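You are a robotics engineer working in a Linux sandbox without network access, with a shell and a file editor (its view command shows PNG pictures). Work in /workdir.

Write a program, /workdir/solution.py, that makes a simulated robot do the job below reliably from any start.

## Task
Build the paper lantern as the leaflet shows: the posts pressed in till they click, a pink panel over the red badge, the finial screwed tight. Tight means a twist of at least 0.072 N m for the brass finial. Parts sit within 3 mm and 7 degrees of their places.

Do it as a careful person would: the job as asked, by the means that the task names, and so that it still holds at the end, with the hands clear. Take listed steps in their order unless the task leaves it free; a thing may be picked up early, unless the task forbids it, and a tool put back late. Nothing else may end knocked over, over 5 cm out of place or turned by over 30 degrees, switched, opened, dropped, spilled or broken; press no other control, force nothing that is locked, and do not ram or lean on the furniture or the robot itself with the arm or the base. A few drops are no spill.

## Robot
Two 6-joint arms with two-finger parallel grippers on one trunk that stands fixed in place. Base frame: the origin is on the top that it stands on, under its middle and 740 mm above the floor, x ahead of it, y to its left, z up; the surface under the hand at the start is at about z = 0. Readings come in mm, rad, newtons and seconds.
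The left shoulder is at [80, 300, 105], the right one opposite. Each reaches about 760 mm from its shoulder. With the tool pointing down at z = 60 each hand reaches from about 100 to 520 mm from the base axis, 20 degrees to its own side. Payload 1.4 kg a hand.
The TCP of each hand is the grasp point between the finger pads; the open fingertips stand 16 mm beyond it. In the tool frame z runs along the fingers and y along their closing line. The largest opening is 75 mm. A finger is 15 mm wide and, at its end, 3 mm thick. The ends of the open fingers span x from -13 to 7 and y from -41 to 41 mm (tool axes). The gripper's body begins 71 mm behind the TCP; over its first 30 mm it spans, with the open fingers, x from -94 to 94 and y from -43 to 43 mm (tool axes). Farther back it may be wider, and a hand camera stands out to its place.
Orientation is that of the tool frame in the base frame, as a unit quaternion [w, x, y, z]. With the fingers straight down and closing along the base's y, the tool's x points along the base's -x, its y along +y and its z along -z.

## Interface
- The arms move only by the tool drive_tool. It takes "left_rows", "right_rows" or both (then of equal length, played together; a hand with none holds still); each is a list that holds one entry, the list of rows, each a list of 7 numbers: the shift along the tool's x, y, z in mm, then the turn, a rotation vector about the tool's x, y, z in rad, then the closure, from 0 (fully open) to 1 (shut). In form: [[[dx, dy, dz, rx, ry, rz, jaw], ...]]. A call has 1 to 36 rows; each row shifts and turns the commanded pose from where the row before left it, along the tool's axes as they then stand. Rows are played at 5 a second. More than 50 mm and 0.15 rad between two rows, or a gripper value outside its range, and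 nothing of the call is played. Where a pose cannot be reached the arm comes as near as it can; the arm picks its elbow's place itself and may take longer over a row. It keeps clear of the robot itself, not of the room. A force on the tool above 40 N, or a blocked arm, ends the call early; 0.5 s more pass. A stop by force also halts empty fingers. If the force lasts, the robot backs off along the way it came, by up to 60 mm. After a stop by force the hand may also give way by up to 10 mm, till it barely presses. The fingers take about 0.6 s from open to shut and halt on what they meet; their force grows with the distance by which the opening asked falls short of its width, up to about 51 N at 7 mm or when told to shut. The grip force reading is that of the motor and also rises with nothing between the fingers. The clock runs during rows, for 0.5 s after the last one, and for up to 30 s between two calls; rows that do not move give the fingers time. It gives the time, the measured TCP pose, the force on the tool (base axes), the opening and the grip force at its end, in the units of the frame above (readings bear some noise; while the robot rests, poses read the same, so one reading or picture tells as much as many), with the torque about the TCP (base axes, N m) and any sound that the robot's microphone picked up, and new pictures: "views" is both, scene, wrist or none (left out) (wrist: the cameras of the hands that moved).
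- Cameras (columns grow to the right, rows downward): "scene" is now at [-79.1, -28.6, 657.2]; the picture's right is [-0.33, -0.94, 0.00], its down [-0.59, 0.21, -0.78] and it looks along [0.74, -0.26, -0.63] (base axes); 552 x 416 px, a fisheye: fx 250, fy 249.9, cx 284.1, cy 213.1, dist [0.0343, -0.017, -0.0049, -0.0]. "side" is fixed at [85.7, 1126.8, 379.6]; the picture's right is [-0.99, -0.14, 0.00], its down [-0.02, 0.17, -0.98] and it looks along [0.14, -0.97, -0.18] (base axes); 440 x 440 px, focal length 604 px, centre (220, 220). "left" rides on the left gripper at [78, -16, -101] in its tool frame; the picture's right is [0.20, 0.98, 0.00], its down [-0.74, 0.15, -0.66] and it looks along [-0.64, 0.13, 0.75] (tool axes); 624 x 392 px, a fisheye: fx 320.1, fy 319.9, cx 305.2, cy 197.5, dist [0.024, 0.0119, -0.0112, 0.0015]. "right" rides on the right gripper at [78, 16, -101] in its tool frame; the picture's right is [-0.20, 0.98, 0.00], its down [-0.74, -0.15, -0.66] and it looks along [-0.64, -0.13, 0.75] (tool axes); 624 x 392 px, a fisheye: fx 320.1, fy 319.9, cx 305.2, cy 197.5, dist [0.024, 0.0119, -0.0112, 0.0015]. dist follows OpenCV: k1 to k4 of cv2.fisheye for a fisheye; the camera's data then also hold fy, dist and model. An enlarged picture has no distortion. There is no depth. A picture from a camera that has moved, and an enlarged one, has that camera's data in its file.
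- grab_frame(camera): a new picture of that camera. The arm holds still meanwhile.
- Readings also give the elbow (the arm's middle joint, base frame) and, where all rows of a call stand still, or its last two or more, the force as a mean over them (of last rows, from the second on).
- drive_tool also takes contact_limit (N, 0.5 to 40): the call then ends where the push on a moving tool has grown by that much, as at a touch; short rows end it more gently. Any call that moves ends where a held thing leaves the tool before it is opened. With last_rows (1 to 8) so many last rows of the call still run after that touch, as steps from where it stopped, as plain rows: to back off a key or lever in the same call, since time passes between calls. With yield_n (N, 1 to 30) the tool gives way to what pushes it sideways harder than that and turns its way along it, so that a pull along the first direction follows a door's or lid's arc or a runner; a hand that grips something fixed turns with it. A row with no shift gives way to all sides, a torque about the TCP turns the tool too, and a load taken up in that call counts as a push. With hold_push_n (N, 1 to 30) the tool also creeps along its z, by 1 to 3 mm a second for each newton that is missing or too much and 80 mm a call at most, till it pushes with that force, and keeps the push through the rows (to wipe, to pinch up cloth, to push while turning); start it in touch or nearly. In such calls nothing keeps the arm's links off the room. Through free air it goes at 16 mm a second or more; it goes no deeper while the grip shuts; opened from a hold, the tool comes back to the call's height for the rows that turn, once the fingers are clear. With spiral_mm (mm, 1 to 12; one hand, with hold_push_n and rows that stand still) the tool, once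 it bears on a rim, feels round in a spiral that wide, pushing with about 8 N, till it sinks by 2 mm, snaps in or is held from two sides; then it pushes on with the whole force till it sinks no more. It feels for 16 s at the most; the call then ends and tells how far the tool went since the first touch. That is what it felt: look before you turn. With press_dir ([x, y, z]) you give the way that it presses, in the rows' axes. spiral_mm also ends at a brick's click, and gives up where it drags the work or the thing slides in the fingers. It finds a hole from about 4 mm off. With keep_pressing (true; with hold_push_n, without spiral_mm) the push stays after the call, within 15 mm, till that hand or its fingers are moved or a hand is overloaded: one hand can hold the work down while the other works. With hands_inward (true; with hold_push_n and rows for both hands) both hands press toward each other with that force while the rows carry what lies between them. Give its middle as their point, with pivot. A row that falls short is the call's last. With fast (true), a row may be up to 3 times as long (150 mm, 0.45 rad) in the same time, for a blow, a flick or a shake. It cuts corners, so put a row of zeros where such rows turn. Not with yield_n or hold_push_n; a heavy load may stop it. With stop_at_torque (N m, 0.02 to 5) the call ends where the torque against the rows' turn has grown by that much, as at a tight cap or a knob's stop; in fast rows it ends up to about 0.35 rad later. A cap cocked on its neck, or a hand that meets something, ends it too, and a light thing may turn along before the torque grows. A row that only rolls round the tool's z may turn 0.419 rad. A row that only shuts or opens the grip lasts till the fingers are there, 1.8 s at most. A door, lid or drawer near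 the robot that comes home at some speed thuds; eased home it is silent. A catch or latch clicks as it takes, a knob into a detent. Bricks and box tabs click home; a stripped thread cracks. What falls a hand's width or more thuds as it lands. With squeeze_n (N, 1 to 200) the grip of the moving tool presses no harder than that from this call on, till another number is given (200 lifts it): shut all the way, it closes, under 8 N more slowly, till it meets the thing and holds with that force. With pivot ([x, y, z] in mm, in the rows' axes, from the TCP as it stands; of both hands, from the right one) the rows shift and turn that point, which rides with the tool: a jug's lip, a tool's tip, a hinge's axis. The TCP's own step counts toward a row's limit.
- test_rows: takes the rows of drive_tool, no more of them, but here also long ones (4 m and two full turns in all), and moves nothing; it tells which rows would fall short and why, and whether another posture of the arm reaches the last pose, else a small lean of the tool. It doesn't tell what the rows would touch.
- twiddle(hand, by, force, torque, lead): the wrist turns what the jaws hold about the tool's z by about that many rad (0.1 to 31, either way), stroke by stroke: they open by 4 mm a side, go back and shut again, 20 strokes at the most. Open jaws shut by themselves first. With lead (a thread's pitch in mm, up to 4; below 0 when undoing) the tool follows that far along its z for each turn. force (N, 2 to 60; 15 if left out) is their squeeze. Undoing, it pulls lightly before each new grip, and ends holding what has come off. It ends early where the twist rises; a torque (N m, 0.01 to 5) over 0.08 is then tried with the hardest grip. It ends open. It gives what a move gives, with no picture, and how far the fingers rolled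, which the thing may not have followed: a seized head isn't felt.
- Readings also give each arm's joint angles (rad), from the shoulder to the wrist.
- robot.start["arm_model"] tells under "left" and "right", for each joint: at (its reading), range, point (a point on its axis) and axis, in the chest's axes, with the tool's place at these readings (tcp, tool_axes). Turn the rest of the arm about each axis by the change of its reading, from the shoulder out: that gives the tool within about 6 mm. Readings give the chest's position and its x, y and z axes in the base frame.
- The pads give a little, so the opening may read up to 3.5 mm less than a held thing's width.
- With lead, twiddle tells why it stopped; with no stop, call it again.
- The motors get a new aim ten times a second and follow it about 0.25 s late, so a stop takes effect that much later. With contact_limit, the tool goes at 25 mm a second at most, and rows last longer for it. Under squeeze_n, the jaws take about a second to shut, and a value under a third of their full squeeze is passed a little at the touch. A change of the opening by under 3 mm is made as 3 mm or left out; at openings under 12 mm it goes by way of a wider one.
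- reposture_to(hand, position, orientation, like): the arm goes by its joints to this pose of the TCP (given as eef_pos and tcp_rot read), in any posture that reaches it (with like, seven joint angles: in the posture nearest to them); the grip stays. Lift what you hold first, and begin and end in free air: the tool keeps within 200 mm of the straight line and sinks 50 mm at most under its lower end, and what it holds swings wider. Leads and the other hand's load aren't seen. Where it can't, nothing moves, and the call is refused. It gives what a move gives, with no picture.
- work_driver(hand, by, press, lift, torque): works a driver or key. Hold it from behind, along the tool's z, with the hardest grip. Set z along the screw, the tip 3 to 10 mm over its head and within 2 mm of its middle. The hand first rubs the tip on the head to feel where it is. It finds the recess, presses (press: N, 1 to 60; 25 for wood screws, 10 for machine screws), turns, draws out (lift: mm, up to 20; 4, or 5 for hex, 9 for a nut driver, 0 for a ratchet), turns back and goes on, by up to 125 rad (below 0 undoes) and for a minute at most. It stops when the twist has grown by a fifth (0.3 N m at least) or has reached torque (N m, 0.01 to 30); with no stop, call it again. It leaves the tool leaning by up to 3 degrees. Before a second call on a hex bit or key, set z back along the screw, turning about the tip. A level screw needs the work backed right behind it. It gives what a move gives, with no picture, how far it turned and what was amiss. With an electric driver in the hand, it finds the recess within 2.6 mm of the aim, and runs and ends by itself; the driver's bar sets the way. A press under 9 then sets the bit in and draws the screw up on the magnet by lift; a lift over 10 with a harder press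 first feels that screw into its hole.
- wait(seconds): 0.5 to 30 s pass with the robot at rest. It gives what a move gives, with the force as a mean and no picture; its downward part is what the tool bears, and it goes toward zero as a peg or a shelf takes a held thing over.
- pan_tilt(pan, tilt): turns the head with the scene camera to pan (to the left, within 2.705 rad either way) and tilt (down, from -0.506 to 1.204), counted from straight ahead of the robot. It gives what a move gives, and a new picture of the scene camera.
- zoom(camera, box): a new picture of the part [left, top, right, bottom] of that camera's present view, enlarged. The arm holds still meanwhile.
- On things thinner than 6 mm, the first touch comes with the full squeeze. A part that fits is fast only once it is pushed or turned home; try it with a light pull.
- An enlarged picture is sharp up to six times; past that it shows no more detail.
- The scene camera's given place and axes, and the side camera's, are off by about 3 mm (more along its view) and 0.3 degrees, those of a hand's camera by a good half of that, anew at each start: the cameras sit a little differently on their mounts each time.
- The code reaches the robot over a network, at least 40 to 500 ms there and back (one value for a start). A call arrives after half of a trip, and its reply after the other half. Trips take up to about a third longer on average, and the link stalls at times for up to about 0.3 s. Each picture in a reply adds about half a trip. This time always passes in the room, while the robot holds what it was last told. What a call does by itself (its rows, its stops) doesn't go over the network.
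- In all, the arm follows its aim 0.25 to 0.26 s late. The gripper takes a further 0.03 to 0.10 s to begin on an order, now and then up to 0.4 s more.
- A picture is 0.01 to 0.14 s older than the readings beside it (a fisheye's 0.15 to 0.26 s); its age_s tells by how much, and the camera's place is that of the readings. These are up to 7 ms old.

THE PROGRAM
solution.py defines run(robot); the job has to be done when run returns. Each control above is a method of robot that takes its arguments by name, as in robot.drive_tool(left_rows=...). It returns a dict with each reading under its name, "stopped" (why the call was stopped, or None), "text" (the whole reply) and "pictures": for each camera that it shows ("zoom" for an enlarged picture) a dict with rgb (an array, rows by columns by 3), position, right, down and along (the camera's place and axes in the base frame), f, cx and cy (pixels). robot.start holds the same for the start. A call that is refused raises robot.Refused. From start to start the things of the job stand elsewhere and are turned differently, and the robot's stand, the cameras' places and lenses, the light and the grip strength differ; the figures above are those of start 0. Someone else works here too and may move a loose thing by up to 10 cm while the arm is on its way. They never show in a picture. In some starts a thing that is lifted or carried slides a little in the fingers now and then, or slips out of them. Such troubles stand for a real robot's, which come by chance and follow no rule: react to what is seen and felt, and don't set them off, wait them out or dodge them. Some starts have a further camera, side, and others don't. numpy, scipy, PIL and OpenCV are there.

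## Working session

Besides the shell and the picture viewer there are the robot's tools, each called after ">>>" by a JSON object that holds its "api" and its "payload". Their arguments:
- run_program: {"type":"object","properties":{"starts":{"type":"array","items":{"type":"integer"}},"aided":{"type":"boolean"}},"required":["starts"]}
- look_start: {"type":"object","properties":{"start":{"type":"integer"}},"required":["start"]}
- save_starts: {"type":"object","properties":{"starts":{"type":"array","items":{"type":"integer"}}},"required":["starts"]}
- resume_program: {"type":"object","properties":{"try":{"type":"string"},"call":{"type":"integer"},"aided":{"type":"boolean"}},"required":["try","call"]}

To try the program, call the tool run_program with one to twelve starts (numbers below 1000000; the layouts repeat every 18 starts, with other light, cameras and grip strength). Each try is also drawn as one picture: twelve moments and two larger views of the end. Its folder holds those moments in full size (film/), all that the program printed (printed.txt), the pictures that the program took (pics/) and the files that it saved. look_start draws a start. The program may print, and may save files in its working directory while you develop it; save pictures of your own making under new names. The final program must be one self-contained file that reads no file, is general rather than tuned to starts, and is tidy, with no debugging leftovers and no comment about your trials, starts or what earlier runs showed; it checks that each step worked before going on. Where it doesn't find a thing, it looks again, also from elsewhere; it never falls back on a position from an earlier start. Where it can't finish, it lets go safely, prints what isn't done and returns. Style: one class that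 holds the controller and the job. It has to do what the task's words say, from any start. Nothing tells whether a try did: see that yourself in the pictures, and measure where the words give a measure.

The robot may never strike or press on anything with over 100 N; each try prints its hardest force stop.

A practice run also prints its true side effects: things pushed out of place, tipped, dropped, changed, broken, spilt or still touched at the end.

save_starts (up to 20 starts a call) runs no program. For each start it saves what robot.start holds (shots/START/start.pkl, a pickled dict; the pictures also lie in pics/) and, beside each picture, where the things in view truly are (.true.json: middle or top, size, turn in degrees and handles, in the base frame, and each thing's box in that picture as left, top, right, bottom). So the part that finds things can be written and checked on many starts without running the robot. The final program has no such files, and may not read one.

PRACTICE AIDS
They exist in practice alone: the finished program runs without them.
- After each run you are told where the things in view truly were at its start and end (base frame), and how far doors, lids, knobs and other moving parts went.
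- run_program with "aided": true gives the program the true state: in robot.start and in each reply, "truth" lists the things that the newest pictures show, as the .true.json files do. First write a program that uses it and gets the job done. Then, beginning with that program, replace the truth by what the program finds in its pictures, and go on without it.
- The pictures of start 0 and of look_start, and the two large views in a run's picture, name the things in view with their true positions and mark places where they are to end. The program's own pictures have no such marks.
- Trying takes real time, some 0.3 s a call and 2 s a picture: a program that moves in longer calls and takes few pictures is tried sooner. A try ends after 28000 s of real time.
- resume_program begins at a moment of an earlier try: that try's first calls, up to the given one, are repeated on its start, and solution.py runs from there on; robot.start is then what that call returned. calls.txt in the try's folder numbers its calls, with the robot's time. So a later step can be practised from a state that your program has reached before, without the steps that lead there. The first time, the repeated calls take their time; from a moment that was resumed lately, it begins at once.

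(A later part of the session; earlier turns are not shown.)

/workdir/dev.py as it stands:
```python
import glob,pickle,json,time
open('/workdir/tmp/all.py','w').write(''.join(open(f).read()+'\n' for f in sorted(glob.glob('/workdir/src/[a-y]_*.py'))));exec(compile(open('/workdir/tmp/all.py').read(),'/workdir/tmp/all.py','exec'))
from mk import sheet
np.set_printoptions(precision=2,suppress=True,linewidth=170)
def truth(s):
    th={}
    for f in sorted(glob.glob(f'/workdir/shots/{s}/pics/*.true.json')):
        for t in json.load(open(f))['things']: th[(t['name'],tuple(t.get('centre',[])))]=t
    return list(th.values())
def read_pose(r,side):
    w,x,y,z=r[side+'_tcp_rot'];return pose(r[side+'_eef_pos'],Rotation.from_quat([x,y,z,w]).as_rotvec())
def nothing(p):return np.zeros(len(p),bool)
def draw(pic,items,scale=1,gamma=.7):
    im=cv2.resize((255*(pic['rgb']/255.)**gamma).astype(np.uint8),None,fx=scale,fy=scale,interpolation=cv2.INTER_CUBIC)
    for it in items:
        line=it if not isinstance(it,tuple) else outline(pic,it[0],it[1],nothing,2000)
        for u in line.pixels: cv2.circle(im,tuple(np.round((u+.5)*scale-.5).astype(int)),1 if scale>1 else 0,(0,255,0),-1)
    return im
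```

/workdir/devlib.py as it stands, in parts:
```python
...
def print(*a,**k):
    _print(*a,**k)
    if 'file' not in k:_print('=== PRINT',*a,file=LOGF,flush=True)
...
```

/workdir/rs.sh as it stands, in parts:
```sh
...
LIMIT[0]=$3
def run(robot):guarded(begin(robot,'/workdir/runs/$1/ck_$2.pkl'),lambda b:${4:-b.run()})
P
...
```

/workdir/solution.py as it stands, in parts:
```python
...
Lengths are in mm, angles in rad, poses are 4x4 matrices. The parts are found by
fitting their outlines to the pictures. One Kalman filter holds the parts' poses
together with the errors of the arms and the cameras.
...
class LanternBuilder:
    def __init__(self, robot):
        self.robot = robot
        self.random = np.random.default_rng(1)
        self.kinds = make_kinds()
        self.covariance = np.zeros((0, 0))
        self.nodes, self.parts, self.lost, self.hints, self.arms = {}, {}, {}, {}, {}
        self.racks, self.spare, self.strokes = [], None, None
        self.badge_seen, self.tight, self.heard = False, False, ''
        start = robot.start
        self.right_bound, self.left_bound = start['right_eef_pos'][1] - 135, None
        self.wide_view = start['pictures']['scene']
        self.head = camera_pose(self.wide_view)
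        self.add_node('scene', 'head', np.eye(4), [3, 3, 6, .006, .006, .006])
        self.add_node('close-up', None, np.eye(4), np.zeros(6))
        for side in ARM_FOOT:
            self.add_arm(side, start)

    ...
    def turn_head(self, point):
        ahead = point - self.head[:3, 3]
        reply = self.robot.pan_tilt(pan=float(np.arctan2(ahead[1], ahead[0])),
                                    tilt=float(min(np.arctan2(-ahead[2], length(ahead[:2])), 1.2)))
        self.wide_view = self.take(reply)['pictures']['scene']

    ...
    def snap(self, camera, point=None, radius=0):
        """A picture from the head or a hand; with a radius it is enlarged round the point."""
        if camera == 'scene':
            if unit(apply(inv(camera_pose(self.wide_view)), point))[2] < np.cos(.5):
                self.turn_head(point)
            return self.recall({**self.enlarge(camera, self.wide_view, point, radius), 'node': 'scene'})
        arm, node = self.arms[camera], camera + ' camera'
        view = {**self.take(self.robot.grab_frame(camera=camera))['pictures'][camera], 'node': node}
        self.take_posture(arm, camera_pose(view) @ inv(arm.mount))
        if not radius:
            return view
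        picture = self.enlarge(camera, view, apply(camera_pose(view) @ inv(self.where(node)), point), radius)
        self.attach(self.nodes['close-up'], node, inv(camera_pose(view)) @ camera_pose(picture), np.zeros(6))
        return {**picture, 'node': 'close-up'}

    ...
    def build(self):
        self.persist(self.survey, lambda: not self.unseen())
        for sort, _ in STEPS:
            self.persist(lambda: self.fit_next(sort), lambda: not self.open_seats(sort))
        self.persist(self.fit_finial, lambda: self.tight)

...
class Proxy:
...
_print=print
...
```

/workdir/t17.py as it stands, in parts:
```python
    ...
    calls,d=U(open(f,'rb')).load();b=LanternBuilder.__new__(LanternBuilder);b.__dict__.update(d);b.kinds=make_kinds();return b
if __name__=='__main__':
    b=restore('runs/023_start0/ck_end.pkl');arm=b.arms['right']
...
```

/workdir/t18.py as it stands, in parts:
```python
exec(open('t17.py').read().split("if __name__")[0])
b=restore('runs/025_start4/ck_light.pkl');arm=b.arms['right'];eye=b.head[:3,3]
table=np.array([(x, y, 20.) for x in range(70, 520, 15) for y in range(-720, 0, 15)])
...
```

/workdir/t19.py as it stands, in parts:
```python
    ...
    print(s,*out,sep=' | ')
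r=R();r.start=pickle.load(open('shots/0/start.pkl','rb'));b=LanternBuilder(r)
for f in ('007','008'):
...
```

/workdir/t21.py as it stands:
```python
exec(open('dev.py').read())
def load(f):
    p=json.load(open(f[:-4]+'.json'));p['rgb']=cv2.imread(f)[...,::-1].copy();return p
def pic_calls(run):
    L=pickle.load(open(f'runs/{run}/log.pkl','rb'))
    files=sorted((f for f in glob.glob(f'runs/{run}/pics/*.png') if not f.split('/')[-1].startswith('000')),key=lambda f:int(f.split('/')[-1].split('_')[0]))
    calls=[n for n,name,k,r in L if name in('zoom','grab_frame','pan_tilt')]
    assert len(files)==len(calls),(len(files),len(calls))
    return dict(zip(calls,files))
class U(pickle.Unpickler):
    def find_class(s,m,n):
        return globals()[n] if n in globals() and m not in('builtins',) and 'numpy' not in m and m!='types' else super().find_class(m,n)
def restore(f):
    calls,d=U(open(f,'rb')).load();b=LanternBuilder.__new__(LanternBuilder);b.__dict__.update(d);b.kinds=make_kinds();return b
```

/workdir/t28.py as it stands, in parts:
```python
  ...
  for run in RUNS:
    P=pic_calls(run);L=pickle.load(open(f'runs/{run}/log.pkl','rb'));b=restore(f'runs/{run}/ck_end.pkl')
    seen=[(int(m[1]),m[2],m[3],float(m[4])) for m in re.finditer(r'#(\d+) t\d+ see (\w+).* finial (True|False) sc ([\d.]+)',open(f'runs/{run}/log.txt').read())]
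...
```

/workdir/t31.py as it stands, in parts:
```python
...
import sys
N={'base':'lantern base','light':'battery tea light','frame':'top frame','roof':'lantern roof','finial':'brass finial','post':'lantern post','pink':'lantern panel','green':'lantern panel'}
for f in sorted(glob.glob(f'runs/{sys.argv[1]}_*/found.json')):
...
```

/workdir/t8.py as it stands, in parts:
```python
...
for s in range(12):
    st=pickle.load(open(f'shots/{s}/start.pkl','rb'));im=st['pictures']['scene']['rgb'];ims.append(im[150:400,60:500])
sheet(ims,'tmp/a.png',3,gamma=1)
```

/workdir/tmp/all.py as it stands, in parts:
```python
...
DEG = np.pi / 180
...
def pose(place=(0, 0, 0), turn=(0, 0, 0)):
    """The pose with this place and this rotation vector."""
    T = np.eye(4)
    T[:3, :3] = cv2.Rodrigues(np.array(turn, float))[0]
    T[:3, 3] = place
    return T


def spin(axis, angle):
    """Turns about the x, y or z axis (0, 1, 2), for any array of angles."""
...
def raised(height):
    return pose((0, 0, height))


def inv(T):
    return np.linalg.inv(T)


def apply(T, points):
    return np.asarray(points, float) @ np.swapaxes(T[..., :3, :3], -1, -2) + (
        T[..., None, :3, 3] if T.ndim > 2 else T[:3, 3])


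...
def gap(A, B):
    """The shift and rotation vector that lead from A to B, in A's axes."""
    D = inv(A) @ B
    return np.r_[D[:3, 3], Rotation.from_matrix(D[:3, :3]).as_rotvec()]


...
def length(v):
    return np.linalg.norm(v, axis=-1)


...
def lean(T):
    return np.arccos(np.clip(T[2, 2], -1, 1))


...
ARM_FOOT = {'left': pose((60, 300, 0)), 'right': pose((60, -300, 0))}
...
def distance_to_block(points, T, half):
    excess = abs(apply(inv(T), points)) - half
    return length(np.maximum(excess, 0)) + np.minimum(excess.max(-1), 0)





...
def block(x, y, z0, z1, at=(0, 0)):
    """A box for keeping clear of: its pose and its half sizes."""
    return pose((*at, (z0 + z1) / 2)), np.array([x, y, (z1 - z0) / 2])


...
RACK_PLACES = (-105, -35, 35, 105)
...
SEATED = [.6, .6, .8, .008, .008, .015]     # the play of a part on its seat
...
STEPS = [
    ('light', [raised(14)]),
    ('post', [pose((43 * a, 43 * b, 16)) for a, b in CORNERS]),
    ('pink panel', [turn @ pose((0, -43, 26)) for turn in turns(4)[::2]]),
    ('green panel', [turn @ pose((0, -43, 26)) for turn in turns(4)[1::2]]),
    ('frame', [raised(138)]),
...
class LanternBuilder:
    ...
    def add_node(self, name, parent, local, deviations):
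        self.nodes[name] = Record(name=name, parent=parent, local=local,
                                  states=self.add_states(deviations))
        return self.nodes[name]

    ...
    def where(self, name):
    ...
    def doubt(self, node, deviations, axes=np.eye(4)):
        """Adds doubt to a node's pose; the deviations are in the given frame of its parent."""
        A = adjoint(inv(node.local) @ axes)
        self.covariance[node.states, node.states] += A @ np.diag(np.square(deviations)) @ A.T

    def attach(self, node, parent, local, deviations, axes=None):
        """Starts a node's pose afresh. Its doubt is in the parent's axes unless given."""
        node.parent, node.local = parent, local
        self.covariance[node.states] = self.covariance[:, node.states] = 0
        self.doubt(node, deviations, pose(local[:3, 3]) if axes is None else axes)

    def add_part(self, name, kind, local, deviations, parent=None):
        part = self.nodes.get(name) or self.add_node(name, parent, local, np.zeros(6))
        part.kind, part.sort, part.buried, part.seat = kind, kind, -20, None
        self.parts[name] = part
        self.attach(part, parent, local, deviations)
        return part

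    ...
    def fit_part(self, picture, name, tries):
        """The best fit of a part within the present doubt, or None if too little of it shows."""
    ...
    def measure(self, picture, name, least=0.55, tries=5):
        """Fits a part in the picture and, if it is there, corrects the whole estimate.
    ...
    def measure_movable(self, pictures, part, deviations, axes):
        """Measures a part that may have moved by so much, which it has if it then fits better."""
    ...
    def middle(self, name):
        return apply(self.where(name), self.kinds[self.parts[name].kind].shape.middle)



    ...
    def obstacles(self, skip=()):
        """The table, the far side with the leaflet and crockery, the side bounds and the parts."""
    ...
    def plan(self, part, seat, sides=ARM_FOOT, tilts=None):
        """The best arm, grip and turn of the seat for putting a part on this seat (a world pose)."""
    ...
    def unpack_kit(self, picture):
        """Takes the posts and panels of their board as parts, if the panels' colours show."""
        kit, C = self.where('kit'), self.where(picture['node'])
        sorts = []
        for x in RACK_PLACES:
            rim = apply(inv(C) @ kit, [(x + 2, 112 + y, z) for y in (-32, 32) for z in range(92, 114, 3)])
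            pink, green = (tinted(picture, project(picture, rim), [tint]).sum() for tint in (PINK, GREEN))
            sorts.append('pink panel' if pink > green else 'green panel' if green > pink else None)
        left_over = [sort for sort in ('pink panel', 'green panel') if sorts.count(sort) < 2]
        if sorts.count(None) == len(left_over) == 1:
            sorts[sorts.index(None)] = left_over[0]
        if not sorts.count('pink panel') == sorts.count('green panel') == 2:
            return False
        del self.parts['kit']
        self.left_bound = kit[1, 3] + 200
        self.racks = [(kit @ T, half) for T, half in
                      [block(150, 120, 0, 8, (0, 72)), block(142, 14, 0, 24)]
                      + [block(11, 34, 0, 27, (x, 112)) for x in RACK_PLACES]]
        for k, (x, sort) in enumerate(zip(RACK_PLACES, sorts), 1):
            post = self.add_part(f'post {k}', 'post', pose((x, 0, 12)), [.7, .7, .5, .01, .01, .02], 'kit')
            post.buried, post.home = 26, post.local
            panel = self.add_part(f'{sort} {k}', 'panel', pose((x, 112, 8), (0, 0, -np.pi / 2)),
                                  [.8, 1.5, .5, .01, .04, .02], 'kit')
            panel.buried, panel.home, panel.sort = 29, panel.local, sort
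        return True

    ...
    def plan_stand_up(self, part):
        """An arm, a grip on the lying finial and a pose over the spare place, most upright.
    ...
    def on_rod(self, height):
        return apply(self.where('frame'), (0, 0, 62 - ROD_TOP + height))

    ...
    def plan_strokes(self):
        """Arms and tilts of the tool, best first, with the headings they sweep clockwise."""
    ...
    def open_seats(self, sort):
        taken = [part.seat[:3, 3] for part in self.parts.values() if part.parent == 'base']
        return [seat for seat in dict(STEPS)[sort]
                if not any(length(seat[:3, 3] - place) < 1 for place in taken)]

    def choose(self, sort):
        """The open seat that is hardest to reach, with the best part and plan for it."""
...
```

```bash
cd /workdir && cat > feas.py <<'E'
exec(open('t21.py').read())
import sys,copy
CAL=[]
for f in sorted(glob.glob('runs/031_*/ck_end.pkl')+glob.glob('runs/029_*/ck_end.pkl')):
    try:b=restore(f)
    except Exception as e:continue
    for a in b.arms.values():
        if a.calibrated:CAL.append((a.offset,a.sag,inv(ARM_FOOT[a.side])@a.foot.local))
if __name__=='__main__' and len(sys.argv)==1:
    for c in CAL:print(c[0]*1e3,gap(np.eye(4),c[2])*[1,1,1,1e3,1e3,1e3])
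class Fake:
    start=pickle.load(open('shots/0/start.pkl','rb'))
KINDS=make_kinds()
def world(s,cal,rng=None,shift=0):
    global make_kinds
    make_kinds=lambda:KINDS
    Fake.start=pickle.load(open(f'shots/{s}/start.pkl','rb'))
    b=LanternBuilder(Fake);d={}
    for t in truth(s):d.setdefault(t['name'],[]).append(t)
    for k,a in enumerate(b.arms.values()):
        a.offset,a.sag,F=CAL[(cal+7*k)%len(CAL)];a.foot.local=ARM_FOOT[a.side]@F;a.calibrated=True
    def put(kind,name,z,dy=0):
        t=d[name][0];T=pose((*t['centre'][:2],t['centre'][2]-z),(0,0,(t['yaw']+dy)*DEG));b.add_part(kind,kind,T,np.zeros(6));return T
    put('base','lantern base',13);put('frame','top frame',31,90);R=put('roof','lantern roof',26);put('light','battery tea light',24)
    t=d['brass finial'][0]
    b.add_part('finial','finial',pose(t['centre'],(0,0,(rng.uniform(0,360) if rng else t['yaw'])*DEG))@spin(1,np.pi/2)@raised(-15),np.zeros(6))
    P=np.array([t['centre'] for t in d['lantern post']]);kit=pose((*P.mean(0)[:2],0),(0,0,(d['lantern post'][0]['yaw']+90)*DEG))
    b.add_node('kit',None,kit,np.zeros(6));b.left_bound=kit[1,3]+200;b.spare=R[:3,3].copy();b.spare[2]=8
    b.right_bound=min(b.right_bound,R[1,3]-290,*[b.where(k)[1,3]-120 for k in('light','finial','frame')])
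    b.racks=[(kit@T,half) for T,half in [block(150,120,0,8,(0,72)),block(142,14,0,24)]+[block(11,34,0,27,(x,112)) for x in RACK_PLACES]]
    sorts=['pink panel']*2+['green panel']*2
    if rng:sorts=list(rng.permutation(sorts))
    for k,(x,sort) in enumerate(zip(RACK_PLACES,sorts),1):
        b.add_part(f'post {k}','post',pose((x,0,12)),np.zeros(6),'kit')
        b.add_part(f'{sort} {k}','panel',pose((x,112,8),(0,0,-np.pi/2)),np.zeros(6),'kit').sort=str(sort)
    b.badge_seen=True
    return b
def walk(b):
    out=[]
    for sort,_ in STEPS:
        while b.open_seats(sort):
            try:plan,part,seat=b.choose(sort)
            except Setback:
                out.append(sort[:5]+':FAIL');seat=b.open_seats(sort)[0];part=[p for p in b.parts.values() if p.sort==sort and p.parent!='base'][0]
            else:out.append('%s%d/%.0f'%(plan.arm.side[0],np.arccos(-plan.grip[2,2])/DEG+.5,plan.cost))
            part.seat=seat;b.attach(part,'base',seat,SEATED)
    return out
E
python feas.py; cat > t34.py <<'E'
import sys;sys.argv.append('x')
exec(open('feas.py').read())
for s in range(18):
    for cal in (0,3,6):
        b=world(s,cal,np.random.default_rng(s+cal));print(s,cal,' '.join(walk(b)))
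E
time python t34.py
```

```text
[ -0.23   6.33   1.88  51.38   1.67 -17.3 ] [ 18.07   0.4   -2.35   0.08 -20.79  -0.09]
[-12.97   2.48  -9.29 -67.54 -66.31 -10.03] [-14.77  -8.12   1.55   1.1  -13.02  -0.42]
[ 10.69   9.64 -15.1  -47.86  33.03  31.07] [ -9.03  -1.55  -1.17   9.51 -21.82   0.35]
[ -1.35  10.28 -14.09  20.12  -0.8  -47.27] [  7.63   1.34  -1.61  -0.57 -17.8    0.01]
[ -5.36  -0.33  -3.16  64.41 -18.57  16.73] [ 18.59  -0.11  -2.78   4.35 -13.6   -0.21]
[  1.55   8.76  -3.33  11.81  -0.71 -23.97] [  7.44   0.89  -1.33  -4.86 -24.47   0.07]
[  0.12  -7.29   7.   -70.4  -17.21 -27.38] [-13.78   1.72   1.02   0.32 -15.08   0.  ]
[ -6.39   8.17 -13.45  39.34 -33.42 -38.47] [  9.81   1.2   -2.41  -3.09 -12.16  -0.12]
[ 8.83  6.31 -8.06 44.85 18.63  3.95] [ 10.88  -0.44  -3.96   4.37 -19.81   0.18]
[ 12.7    8.41 -13.46 -29.53  30.94  31.64] [ -5.82   0.75   0.46  -1.06 -19.25   0.36]
[ -4.14  -0.75 -10.2   73.44 -18.5   18.46] [20.01  0.42 -3.42  6.47 -9.8  -0.17]
[  0.13  10.48  -2.22  10.74  -0.87 -26.09] [  8.38   1.34  -0.87  -0.67 -21.5    0.06]
[ -0.34   2.98 -11.06 -35.99  -7.75  -4.88] [ -7.8   -2.49  -2.28  -2.45 -16.13  -0.05]
[ 0.59  6.15 -1.88 -6.71 -1.69 18.72] [ -0.25  -1.94   0.32  -2.2  -19.27   0.01]
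[  6.44   4.3   -2.59 -49.9   38.55  26.48] [ -7.68   0.71  -1.71  11.84 -28.5    0.22]
[ -8.87   8.77 -12.97  18.56  -0.62 -54.8 ] [  2.72   2.3   -1.48  -0.04 -18.23  -0.22]
[  0.72   9.57 -11.66  -3.5   14.56 -35.66] [  4.08   4.53  -0.92   7.25 -21.45   0.03]
[ -6.29   0.87  -3.   -10.71 -23.71  62.08] [ 1.26 -3.61  0.03 -0.97 -9.72 -0.17]
[ -4.77   7.89  -7.33  58.3    1.87 -26.81] [ 15.46   2.68  -2.92   1.02 -18.8   -0.1 ]
[  2.65  -1.46  -7.48 -11.68  -2.6  -29.27] [  0.41  -1.71  -2.44   0.27 -10.88   0.07]
[ -2.91   1.56  -0.94  19.38 -12.93   1.78] [  8.99  -2.27  -1.33  -1.61 -10.71  -0.07]
[  0.26   2.53 -15.85 -68.72  24.89 -12.8 ] [-12.52   3.52  -1.89  -0.19 -17.87   0.03]
[-11.99   7.51  -9.11  29.82 -35.17 -69.39] [  9.93  -0.68  -1.47  -1.14 -13.41  -0.28]
[-1.64 -2.13 -7.8  86.1   4.   24.72] [ 19.33  -1.43  -5.82   2.27 -10.38  -0.11]
[  8.85   3.66  -1.15   8.64  25.45 -23.13] [  3.56  -0.27   0.05   1.8  -14.69   0.23]
[ 1.71 -5.2   2.81  0.25 -3.01 35.36] [  2.21  -0.74  -1.48   5.06 -14.76   0.06]
[ -2.95  -3.24  -7.36  22.64 -10.06  82.46] [ 5.07 -3.38 -1.59 -2.49 -9.35 -0.06]
0 0 r8/18 r8/3 r8/4 r16/15 l20/23 r36/30 l40/32 r28/20 r28/17 r20/13 r40/30
0 3 r8/17 r8/2 r8/4 r12/14 l20/25 r28/17 l40/33 r28/20 r32/28 r20/10 r36/25
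0 6 r8/19 r8/3 r12/8 r16/17 r28/32 r36/24 r36/32 r36/22 r52/56 r20/14 r40/34
1 0 r8/13 r8/6 r12/10 r20/21 r32/37 r40/29 l40/31 r28/15 r52/52 r20/10 r32/18
1 3 r8/13 r8/6 r12/10 r16/20 r32/36 r40/36 l40/34 r28/15 r32/21 r16/8 r32/18
1 6 r8/14 r12/9 r16/13 r20/24 r36/39 r44/41 l44/38 r32/18 r32/24 r20/12 r32/21
2 0 r8/14 r12/11 r16/18 r28/29 l16/15 r40/34 l32/26 r32/25 r48/45 r20/9 r36/24
2 3 r8/14 r12/11 r16/17 r24/28 l16/17 r40/33 l32/31 r32/25 r48/44 r16/6 r36/24
2 6 r8/14 r12/13 r20/20 r28/32 l20/21 r36/28 l28/46 r40/35 r48/48 r20/8 r36/27
3 0 r36/52 l8/1 l8/1 l8/1 l8/1 l20/44 l20/39 l24/5 l20/3 l20/8 l28/17
3 3 r36/52 l8/1 l8/1 l8/1 l8/2 l20/46 l20/42 l24/5 l24/7 l20/8 l28/17
3 6 r36/54 l8/2 l8/1 l8/1 l12/6 l20/58 l20/54 l28/10 l28/10 l24/12 l32/21
4 0 r12/25 r8/2 r8/3 r12/9 r20/22 l52/46 l48/40 r24/8 r24/10 r20/10 r28/16
4 3 r8/23 r8/2 r8/3 r12/9 r20/20 l52/48 l48/41 r24/8 r24/10 r20/10 r28/13
4 6 r12/26 r8/2 r8/5 r16/13 r24/25 r20/48 l48/44 r28/11 r32/22 r24/14 r32/17
5 0 r44/61 l8/1 l8/1 l8/1 l8/4 l20/50 l20/47 l24/6 l20/3 l20/9 l28/13
5 3 r44/60 l8/1 l8/0 l8/1 l12/7 l20/52 l20/49 l24/6 l24/7 l20/9 l28/14
5 6 r44/63 l8/1 l8/1 l8/2 l16/11 l20/65 l20/63 l28/12 l36/24 l24/13 l32/18
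6 0 r8/12 r8/2 r8/4 r16/14 r24/27 l48/41 l44/37 r24/9 r44/39 r20/9 r48/41
6 3 r8/12 r8/2 r8/4 r12/12 r24/26 r20/41 l48/39 r24/14 r32/23 r16/8 r48/41
6 6 r8/12 r8/2 r12/7 r16/15 r28/30 l52/45 l48/41 r28/16 r36/27 r20/9 r48/41
7 0 r8/13 r8/6 r16/13 r24/27 l16/15 l40/30 l36/25 r28/16 r36/25 r20/10 r28/15
7 3 r8/13 r8/6 r12/12 r24/25 l16/16 l40/31 l36/26 r24/16 r44/38 r16/5 r28/13
7 6 r8/13 r12/9 r16/15 r24/30 l20/20 l44/34 l36/27 r36/28 r60/69 r20/10 r32/17
8 0 r44/60 l8/1 l8/1 l8/1 l8/6 l24/22 l32/22 l24/16 l28/13 l20/8 l40/41
8 3 r44/60 l8/1 l8/1 l8/2 l12/8 l32/26 l28/20 l32/19 l28/18 l20/9 l40/45
8 6 r44/61 l12/6 l8/3 l8/3 l16/12 l20/34 l36/36 l36/22 l32/18 l24/13 l44/49
9 0 l28/48 l8/0 l8/0 l8/1 l8/3 l8/77 l20/55 l20/5 l20/6 l20/9 l28/16
9 3 l28/51 l8/0 l8/0 l8/1 l8/4 l12/53 pink :FAIL l24/6 l24/7 l20/9 l28/17
9 6 l36/51 l8/1 l8/1 l8/1 l12/9 pink :FAIL pink :FAIL l28/10 l28/10 l24/13 l32/21
10 0 r8/16 r16/18 l16/18 l16/17 l12/11 r44/41 l28/27 r40/33 l32/25 r16/32 r36/23
10 3 r8/15 l16/19 r16/17 l20/19 l12/13 r40/32 l32/25 r44/41 l28/34 l48/59 r32/19
10 6 r8/17 l20/21 r20/20 l20/22 l16/17 r44/35 l32/37 r48/43 l20/64 r20/10 r36/24
11 0 r8/13 r8/6 r12/10 r20/20 l20/21 r28/16 r32/22 r44/38 l44/39 r20/9 r28/17
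11 3 r8/13 r8/5 r12/10 r16/18 l20/22 r32/22 r52/45 l44/39 r36/41 r16/5 r28/13
11 6 r8/13 r12/9 r16/13 r20/22 l24/25 r28/18 r36/24 l44/41 r52/57 r20/8 r32/18
12 0 r8/14 r12/9 r12/14 r20/23 l16/16 r32/22 l40/34 r40/31 r44/40 r20/9 r36/23
12 3 r8/14 r8/9 r12/13 r20/21 l16/17 r44/38 l40/36 r40/29 r36/29 r16/6 r32/18
12 6 r8/15 r12/10 r16/15 r24/25 l20/20 r32/24 r44/40 r40/33 r52/59 r20/9 r36/28
13 0 r8/17 r8/4 r8/7 r16/17 r28/32 r32/27 r36/33 r28/16 r52/54 r20/10 r32/18
13 3 r8/16 r8/3 r8/5 r16/16 r28/30 r28/22 r36/31 r28/16 r52/52 r16/6 r32/19
13 6 r8/17 r8/4 r12/9 r20/20 r32/34 r36/33 r40/37 r32/17 r52/60 r20/10 r36/23
14 0 r8/21 r8/5 r12/9 r16/18 l24/28 r32/21 r48/48 r36/22 r40/33 r20/11 r36/24
14 3 r8/19 r8/4 r8/7 r16/17 l24/30 r28/14 r28/19 r36/32 r48/48 r16/7 r32/19
14 6 r8/22 r8/8 r12/10 r20/21 l28/32 r32/19 r40/34 r36/28 r52/53 r20/10 r36/24
15 0 r8/13 r12/11 r16/17 l12/12 l16/15 l36/28 l36/27 r36/23 r40/29 l48/67 r28/14
15 3 r8/13 r12/12 r16/16 r24/27 l16/16 l40/30 l36/27 r40/30 r56/57 l48/69 r28/14
15 6 r8/14 r16/14 r20/19 l28/30 l20/20 l40/36 l36/32 r52/44 r60/66 r16/36 r28/14
16 0 r8/22 r8/6 r12/8 r12/12 r20/21 r28/17 r36/25 r28/54 l36/43 r20/9 r28/13
16 3 r8/20 r8/5 r8/7 r12/11 r20/19 r32/20 r36/24 r24/51 l36/52 r20/9 r28/13
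16 6 r0/24 r12/8 r12/9 r16/14 r24/24 r32/19 r44/37 r28/57 l36/52 r20/8 r32/17
17 0 r8/16 r12/12 r16/18 l12/10 l12/12 r36/23 r40/31 l36/27 l28/17 r20/10 r28/12
17 3 r8/15 r12/11 r16/17 l12/10 l16/14 r36/22 l24/41 l36/27 l28/21 r16/6 r24/9
17 6 r8/16 r16/14 r20/20 l16/13 l20/18 r52/45 l20/62 l36/29 l28/22 r20/10 r28/12
real	1m40.262s
user	1m40.923s
sys	0m1.224s
```

```bash
cd /workdir && cat >> feas.py <<'E'
def walk_finial(b):
    out=[];part=b.parts['finial'];p=b.plan_stand_up(part)
    out.append('up:%s/%.0f'%(p.arm.side[0],p.cost) if p else 'up:FAIL')
    b.attach(part,None,pose(b.spare),np.zeros(6))
    for st in b.plan_strokes():
        plan=b.plan(part,pose(b.on_rod(0)),[st.arm.side],[st.tilt]*3)
        if plan:return out+['rod:%s%d/%.0f'%(st.arm.side[0],st.tilt,st.cost)]
    return out+['rod:FAIL']
def disturb(b,kind,rng):
    part=b.parts[kind];T0=part.local.copy()
    for _ in range(100):
        a=rng.uniform(0,2*np.pi);d=rng.uniform(40,100)*np.array([np.cos(a),np.sin(a),0])
        part.local=pose(d+T0[:3,3],(0,0,rng.uniform(-.3,.3)))@pose(-T0[:3,3])@T0
        balls=b.kinds[kind].balls;P=apply(part.local,balls[:,:3])
        blocks=b.obstacles([kind])[1:]+[block(60,60,0,100,(60,y)) for y in(-300,300)]
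        if min((distance_to_block(P,*B)-balls[:,3]).min() for B in blocks)>8:return d
E
cat > t35.py <<'E'
import sys
exec(open('feas.py').read())
kind=sys.argv[1];n=0;bad=0
for rep in range(int(sys.argv[2])):
  for s in range(18):
    rng=np.random.default_rng(s+100*rep);b=world(s,int(rng.integers(27)),rng);d=disturb(b,kind,rng);m=b.middle(kind)[:2].round()
    if kind=='base':w=walk(b)+walk_finial(b)
    else:
        full=list(STEPS);k=[x[0] for x in full].index(kind) if kind!='finial' else 6
        for sort,seats in full[:k]:
            for seat,part in zip(seats,[p for p in b.parts.values() if p.sort==sort]):part.seat=seat;b.attach(part,'base',seat,SEATED)
        STEPS[:]=full[k:k+1];w=walk(b) if kind!='finial' else walk_finial(b);STEPS[:]=full
    n+=1
    if 'FAIL' in ' '.join(w):bad+=1;print(s,kind,m,' '.join(w),flush=True)
print(kind,bad,'of',n)
E
(python t35.py base 4 > tmp/fb.txt 2>&1 &) ; for k in light frame roof finial; do python t35.py $k 4; done; sleep 45; cat tmp/fb.txt
```

```text
light 0 of 72
10 frame [ 184. -370.] frame:FAIL
frame 1 of 72
roof 0 of 72
finial 0 of 72
5 base [253. 246.] r40/57 l4/23 l8/0 l8/1 l8/5 l20/53 pink :FAIL l24/11 l24/13 l24/12 l32/17 up:r/153 rod:l24/31
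6 base [ 177. -142.] r8/12 l28/28 r16/12 r20/19 l20/24 l40/33 l36/27 r28/50 r48/75 r28/20 roof:FAIL up:r/26 rod:r32/37
9 base [247. 198.] r32/46 l8/1 l8/1 l8/1 l12/8 l8/77 pink :FAIL l28/10 l28/11 l24/19 l32/23 up:r/16 rod:l32/34
10 base [262. -51.] r8/14 r16/17 l16/16 l12/9 l16/13 l32/29 l28/19 r40/34 r60/81 frame:FAIL r32/21 up:r/16 rod:r20/25
13 base [ 263. -201.] r8/18 r8/6 r16/12 r20/27 r32/35 l52/52 l44/54 r28/18 green:FAIL r24/13 r32/20 up:r/10 rod:r28/32
17 base [ 249. -120.] r8/14 r12/10 r16/17 l28/28 l20/20 r40/30 pink :FAIL l44/36 l36/27 r16/7 r24/10 up:r/7 rod:r20/25
5 base [273. 260.] r44/61 l8/1 l8/0 l8/1 l12/9 l16/70 pink :FAIL l28/10 l32/23 l24/16 l32/18 up:l/86 rod:l28/33
16 base [ 213. -181.] r8/28 r12/26 r16/12 r16/17 l20/23 l40/45 r52/48 r36/51 r36/54 r28/20 roof:FAIL up:r/131 rod:r32/36
3 base [224. 247.] r36/53 l12/5 l8/0 l8/1 post:FAIL l16/71 pink :FAIL l20/40 l32/16 l28/20 l36/24 up:r/18 rod:l32/37
4 base [ 240. -206.] r8/24 r4/25 r8/2 r12/9 r20/20 l52/44 l52/45 r28/12 green:FAIL r28/28 r32/17 up:r/31 rod:r24/31
9 base [255. 197.] r28/45 l8/0 l8/0 l8/1 l8/6 l20/51 pink :FAIL l24/6 l24/11 l24/13 l28/20 up:r/19 rod:l24/29
```

```bash
cd /workdir && sleep 60; tail -n +12 tmp/fb.txt; grep -E "truth|base" runs/031_start114/printed.txt | head -5; ls runs/031_start114/pics | tail -3; grep -h "lantern base" -r runs/031_start114/pics/*.true.json 2>/dev/null | head -2 | cut -c1-200; sed -n 1,60p runs/031_start114/log.txt | grep -E "move|see .* base" | sed 's/qerr.*off/off/' | cut -c1-120 | head -20
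```

```text
15 base [ 296. -180.] r8/12 r12/11 r16/18 l28/29 l28/28 l48/55 l48/51 r36/23 green:FAIL r20/44 r28/13 up:r/135 rod:r24/27
base 12 of 72
the right camera does not find the base
the right camera does not find the base
the right camera does not find the base
the right camera does not find the base
the right camera does not find the base
171_right.png
174_right.json
174_right.png
   #1 t2 l move 4 at 383.6 294.5 201.7 off -0.4 0.0 0.1 F 8.3 -1.6 5.7 w 75.0
   #2 t3 r move 4 at 380.3 -295.0 214.7 off -0.5 0.2 0.3 F 4.0 -0.3 1.6 w 75.0
   #3 t11 l move 33 at -184.5 713.9 221.9 off -1.4 -1.6 3.1 F 3.3 -4.0 -2.2 w 75.0
   #4 t13 r move 6 at 402.5 -193.5 246.1 off -1.2 0.1 -1.5 F -1.6 -0.9 -3.3 w 75.0
   #11 t18 see scene base True sc 0.79 sh 1661 su 0 d 0.0 0.0 3.1 | -0.1 -0.0 -0.0 cpu 0.17
   #18 t38 r move 28 at -123.9 -613.4 252.0 off -2.0 -2.7 5.7 F -1.5 -2.6 2.9 w 75.0
   #22 t50 r move 29 at 309.1 -194.5 135.4 off -0.4 -0.7 -0.6 F 2.5 -1.8 2.1 w 75.0
   #23 t50 see right camera base True sc 0.99 sh 882 su 1 d -4.7 1.6 3.4 | 0.2 1.4 -1.5 cpu 0.07
   #24 t58 r move 33 at 230.0 -214.0 141.1 off -0.7 -1.4 -0.5 F 1.1 3.4 2.0 w 75.0
   #25 t58 see right camera base True sc 0.94 sh 663 su 1 d -5.3 -0.0 1.7 | -0.3 1.1 -0.0 cpu 0.06
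   #26 t62 r move 15 at 266.8 -182.3 98.9 off -2.6 -1.4 -0.3 F -1.5 0.4 -2.8 w 75.0
   #27 t62 see right camera base False sc 0.06 sh 818 su 0 d -0.0 0.0 0.0 | 0.0 0.0 0.0 cpu 0.51
   #28 t64 r move 5 at 279.0 -201.2 122.7 off -1.5 -1.0 0.7 F 2.3 -0.7 2.1 w 75.0
   #29 t64 see right camera base False sc 0.08 sh 873 su 0 d 0.0 0.0 0.0 | 0.0 0.0 -0.0 cpu 0.51
   #30 t67 r move 5 at 240.1 -240.4 151.4 off -0.7 0.2 -1.1 F 0.4 0.9 -2.0 w 75.0
   #31 t67 see right camera base False sc 0.11 sh 848 su 1 d 0.0 0.0 0.0 | 0.0 0.0 -0.0 cpu 0.46
   #32 t70 r move 7 at 299.9 -151.7 112.5 off -1.0 -0.3 0.4 F -3.7 -2.9 -2.6 w 75.0
   #33 t70 see right camera base False sc 0.13 sh 800 su 0 d 0.0 0.0 0.0 | 0.0 0.0 -0.0 cpu 0.30
   #34 t73 r move 6 at 266.8 -207.7 139.2 off -1.5 -1.1 -0.1 F 3.5 4.9 4.1 w 75.0
   #35 t73 see right camera base False sc 0.11 sh 930 su 1 d 0.0 0.0 -0.0 | -0.0 0.0 0.0 cpu 0.59
```

```bash
cd /workdir && python - <<'E'
import glob,re,numpy as np
rows={}
for f in glob.glob('runs/031_*/log.txt')+glob.glob('runs/029_*/log.txt'):
    L=open(f).read().split('\n')
    for i,l in enumerate(L):
        m=re.search('=== place (\w+)',l)
        if m:
            last=None
            for l2 in L[i+1:]:
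                if 'see scene' in l2:break
                if ' move ' in l2:last=l2
            if last and '123' not in f:
                off=list(map(float,re.search(r'off (\S+) (\S+) (\S+)',last).groups()));rows.setdefault((m.group(1).replace('pink','panel').replace('green','panel'),re.search(r' ([lr]) move',last).group(1)),[]).append(off)
for k,v in sorted(rows.items()):
    v=np.array(v);print(k,len(v),'lateral max %.1f'%np.hypot(v[:,0],v[:,1]).max(),'z',np.sort(v[:,2])[[0,min(1,len(v)-1),len(v)//2,-1]])
E
cat runs/031_start121/pics/$(ls runs/031_start121/pics | grep zoom.json | head -1) | head -c 600; ls runs/031_start121/pics | grep -c true
```

```text
('frame', 'l') 1 lateral max 1.4 z [-4.6 -4.6 -4.6 -4.6]
('frame', 'r') 11 lateral max 5.8 z [-10.6  -5.8  -2.2  -0.4]
('light', 'l') 1 lateral max 1.7 z [-1.5 -1.5 -1.5 -1.5]
('light', 'r') 12 lateral max 2.0 z [-3.6 -2.2  0.1  1.2]
('panel', 'l') 19 lateral max 3.7 z [-5.  -4.6 -0.9  4.8]
('panel', 'r') 30 lateral max 4.4 z [-8.6 -7.2 -1.1  6.8]
('post', 'l') 22 lateral max 4.2 z [-6.2 -6.1 -3.   1.8]
('post', 'r') 33 lateral max 3.6 z [-10.4  -6.9  -1.9   1.1]
('roof', 'l') 1 lateral max 2.5 z [-4.1 -4.1 -4.1 -4.1]
('roof', 'r') 11 lateral max 4.0 z [-3.3 -3.1 -0.9  1.2]
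{"position": [-108.5, -64.8, 650.8], "right": [-0.7827, -0.6224, 0.0], "down": [-0.4251, 0.5346, -0.7304], "along": [0.4546, -0.5717, -0.683], "f": 806.9, "cx": 324.7, "cy": 224.0, "age_s": 0.171}0<stdin>:6: SyntaxWarning: invalid escape sequence '\w'
```

```bash
cd /workdir && mkdir -p cases && cat > replay.py <<'E'
"""replay.py RUN : replays a logged run with its own code; dumps states before sight_held / sight_loose"""
import sys,os,pickle,glob,json,cv2,re
run=sys.argv[1];D='/workdir/runs/'+run
os.makedirs('/tmp/rp_'+run,exist_ok=True);os.chdir('/tmp/rp_'+run)
RUN=run
exec(compile(open(D+'/solution.py').read(),'sol','exec'))
cv2.imwrite=lambda *a:None
L=pickle.load(open(D+'/log.pkl','rb'))
files=sorted((f for f in glob.glob(D+'/pics/*.png') if not f.split('/')[-1].startswith('000')),key=lambda f:int(f.split('/')[-1].split('_')[0]))
PICS=dict(zip([n for n,name,k,r in L if name in('zoom','grab_frame','pan_tilt')],files))
def load(f):
    p=json.load(open(f[:-4]+'.json'));p['rgb']=cv2.imread(f)[...,::-1].copy();return p
class U(pickle.Unpickler):
    def find_class(s,m,n):return globals()[n] if n in globals() and m not in('builtins','types') and 'numpy' not in m else super().find_class(m,n)
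class Fake:
    start=None;Refused=Exception
    def __getattr__(s,name):
        def g(**k):
            n,nm,kk,r=L[b.robot.calls];assert nm==name,(n,nm,name)
            r=dict(r)
            if n in PICS:r['pictures']={PICS[n].split('_')[-1][:-4]:load(PICS[n])}
            return r
        return g
def slim(p):return {k:v for k,v in p.items() if k not in('smooth','slopes','tints','brass','draw')}
TRUTH={}
last=0
for l in open(D+'/log.txt'):
    m=re.search(r'#(\d+)',l)
    if m:last=int(m.group(1))
    m=re.match(r'\s+truth (.*?) \[(.*)\] (\S+) (\S+) est',l)
    if m:TRUTH[last]=(m.group(1),eval(m.group(2)),float(m.group(3)),float(m.group(4)))
def dump(s,tag,**k):
    d={a:v for a,v in s.__dict__.items() if a not in('robot','kinds','wide_view')}
    pickle.dump(dict(state=d,call=s.robot.calls,truth=TRUTH.get(s.robot.calls),**k),open('/workdir/cases/%s_%s_%03d.pkl'%(tag,RUN,s.robot.calls),'wb'))
class R(Dev):
    def checkpoint(s,t):pass
    def sight_held(s,pictures,arm):
        dump(s,'held',pictures=[slim(p) for p in pictures],side=arm.side);return super().sight_held(pictures,arm)
    def sight_loose(s,arm,part):
        if L[s.robot.calls][1]=='grab_frame':dump(s,'loose',pictures=[load(PICS[s.robot.calls+1])],side=arm.side,name=part.name,reply=L[s.robot.calls][3])
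        return super().sight_loose(arm,part)
    def yaws(s,st):
        if L[s.robot.calls][1]=='grab_frame':raise RuntimeError('done')
calls,d=U(open(D+'/ck_light.pkl','rb')).load();b=R.__new__(R);b.__dict__.update(d);b.robot=Proxy(Fake(),calls);b.kinds=make_kinds()
try:b.build()
except Exception as e:_print(RUN,'ended at',b.robot.calls,repr(e)[:80])
E
for s in 110 111 115 117 119 120 121 122 123 124 125; do echo 031_start$s; done | xargs -P2 -n1 timeout 560 python replay.py 2>&1 | grep ended; ls cases | wc -l; du -sh cases
```

```text
031_start110 ended at 531 RuntimeError('done')
031_start111 ended at 592 RuntimeError('done')
031_start115 ended at 485 RuntimeError('done')
031_start117 ended at 234 Setback('no arm can put a pink panel in its place')
031_start119 ended at 472 RuntimeError('done')
031_start121 ended at 523 RuntimeError('done')
031_start120 ended at 638 RuntimeError('done')
031_start122 ended at 528 RuntimeError('done')
031_start123 ended at 506 RuntimeError('done')
031_start124 ended at 554 RuntimeError('done')
031_start125 ended at 468 RuntimeError('done')
359
464M	cases
```

```bash
cd /workdir && cat > t36.py <<'E'
exec(open('t21.py').read())
import sys,copy
KINDS=make_kinds()
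def case(f):
    c=U(open(f,'rb')).load();b=LanternBuilder.__new__(LanternBuilder);b.__dict__.update(c['state']);b.kinds=KINDS;return b,c
def snapshot(s):return s.covariance.copy(),[(o,dict(vars(o))) for o in [*s.nodes.values(),*s.arms.values()]]
def rewind(s,k):
    s.covariance=k[0].copy()
    for o,d in k[1]:vars(o).update(d)
if __name__=='__main__':
  for f in sorted(glob.glob('cases/held_*'))[int(sys.argv[1])::2]:
    b,c=case(f);arm=b.arms[c['side']];part=arm.load;P=c['pictures']
    b.doubt(part,[.7,.05,.7,.001,.015,.001]);k=snapshot(b);before=part.local
    def report():
        fits=[b.fit_part(p,part.name,1) for p in P]
        t=c['truth']
        return ' '.join('%.2f/%d'%(x.score,x.shown) if x else '-' for x in fits)+' dz %.1f lean %.1f'%(b.middle(part.name)[2]-t[1][2] if t else 99,lean(b.where(part.name))/DEG-(t[3] if t else 0))
    twirl=.08 if arm.hold.sides>4 else .005
    r=b.measure_movable(P,part,[6,.3,8,.005,.08,twirl],np.eye(4));old=part.local;ro=report()
    rewind(b,k)
    rn=[b.measure(p,part.name,tries=8) for p in P]
    d=gap(part.local,old)
    if length(d[:3])>1.2 or length(d[3:])>.02 or not any(rn):print(f[15:-4],part.name,'| near',rn,report(),'| old',r,ro,flush=True)
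E
(python t36.py 0 > tmp/h0.txt &); python t36.py 1 > tmp/h1.txt; sleep 15; sort tmp/h0.txt tmp/h1.txt
```

```text
start110_302 green panel 4 | near [False, False] 0.29/339 0.41/450 dz -3.1 lean -9.7 | old [True, True] 0.94/322 0.87/473 dz -1.1 lean -1.4
start110_307 green panel 4 | near [False, False] 0.40/263 0.49/485 dz -3.9 lean -7.7 | old [True, True] 0.94/256 0.90/483 dz -0.7 lean -0.7
start111_224 green panel 3 | near [True, True] 0.81/1375 0.85/374 dz 0.5 lean -0.6 | old [True, True] 0.84/1388 0.73/367 dz -2.6 lean -0.5
start115_232 pink panel 1 | near [True, True] 0.84/1230 0.78/401 dz 1.1 lean -0.2 | old [True, True] 0.86/1235 0.84/403 dz -0.6 lean -0.0
start115_262 green panel 3 | near [True, True] 0.93/228 0.79/439 dz -0.1 lean 0.4 | old [True, True] 0.93/224 0.81/437 dz 2.4 lean 0.8
start115_312 frame | near [False] 0.29/1497 dz 99.0 lean 0.4 | old [True] 0.76/1437 dz 99.0 lean 0.3
start117_120 post 1 | near [True, True] 0.73/610 0.74/632 dz -0.3 lean 0.5 | old [True, True] 0.87/594 0.66/586 dz 2.0 lean 0.6
start117_149 post 3 | near [True] 0.65/676 dz 99.0 lean 1.0 | old [True] 0.76/645 dz 99.0 lean 1.0
start117_175 post 4 | near [True] 0.65/686 dz 99.0 lean 0.4 | old [True] 0.73/631 dz 99.0 lean 0.6
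start120_172 post 4 | near [True, True] 0.86/285 0.70/735 dz 0.0 lean -0.3 | old [True, True] 0.89/211 0.66/718 dz -5.1 lean -0.0
start121_072 post 1 | near [True, True] 0.70/242 0.73/664 dz 0.2 lean -0.3 | old [True, False] 0.83/215 0.40/624 dz 3.8 lean 5.7
start121_082 post 1 | near [None, False] - 0.42/632 dz 3.3 lean -6.9 | old [True, None] - 0.64/625 dz -7.7 lean 0.5
start121_112 post 1 | near [True, True] 0.77/384 0.58/632 dz -6.0 lean -2.0 | old [True, True] 0.77/378 0.74/634 dz -0.4 lean 0.9
start124_246 green panel 3 | near [True, True] 0.81/208 0.87/452 dz 1.9 lean 0.0 | old [True, True] 0.84/208 0.89/453 dz 0.8 lean 0.9
start124_265 green panel 3 | near [None, True] - 0.86/442 dz 1.5 lean 0.2 | old [True, None] - 0.92/435 dz 1.0 lean 0.5
start124_301 green panel 4 | near [True, True] 0.90/1019 0.67/513 dz -0.4 lean -0.2 | old [True, True] 0.87/1010 0.67/510 dz 0.6 lean -0.2
start124_304 green panel 4 | near [False, True] 0.45/393 0.61/514 dz 8.1 lean -2.0 | old [True, True] 0.92/466 0.86/471 dz 0.5 lean 0.3
```

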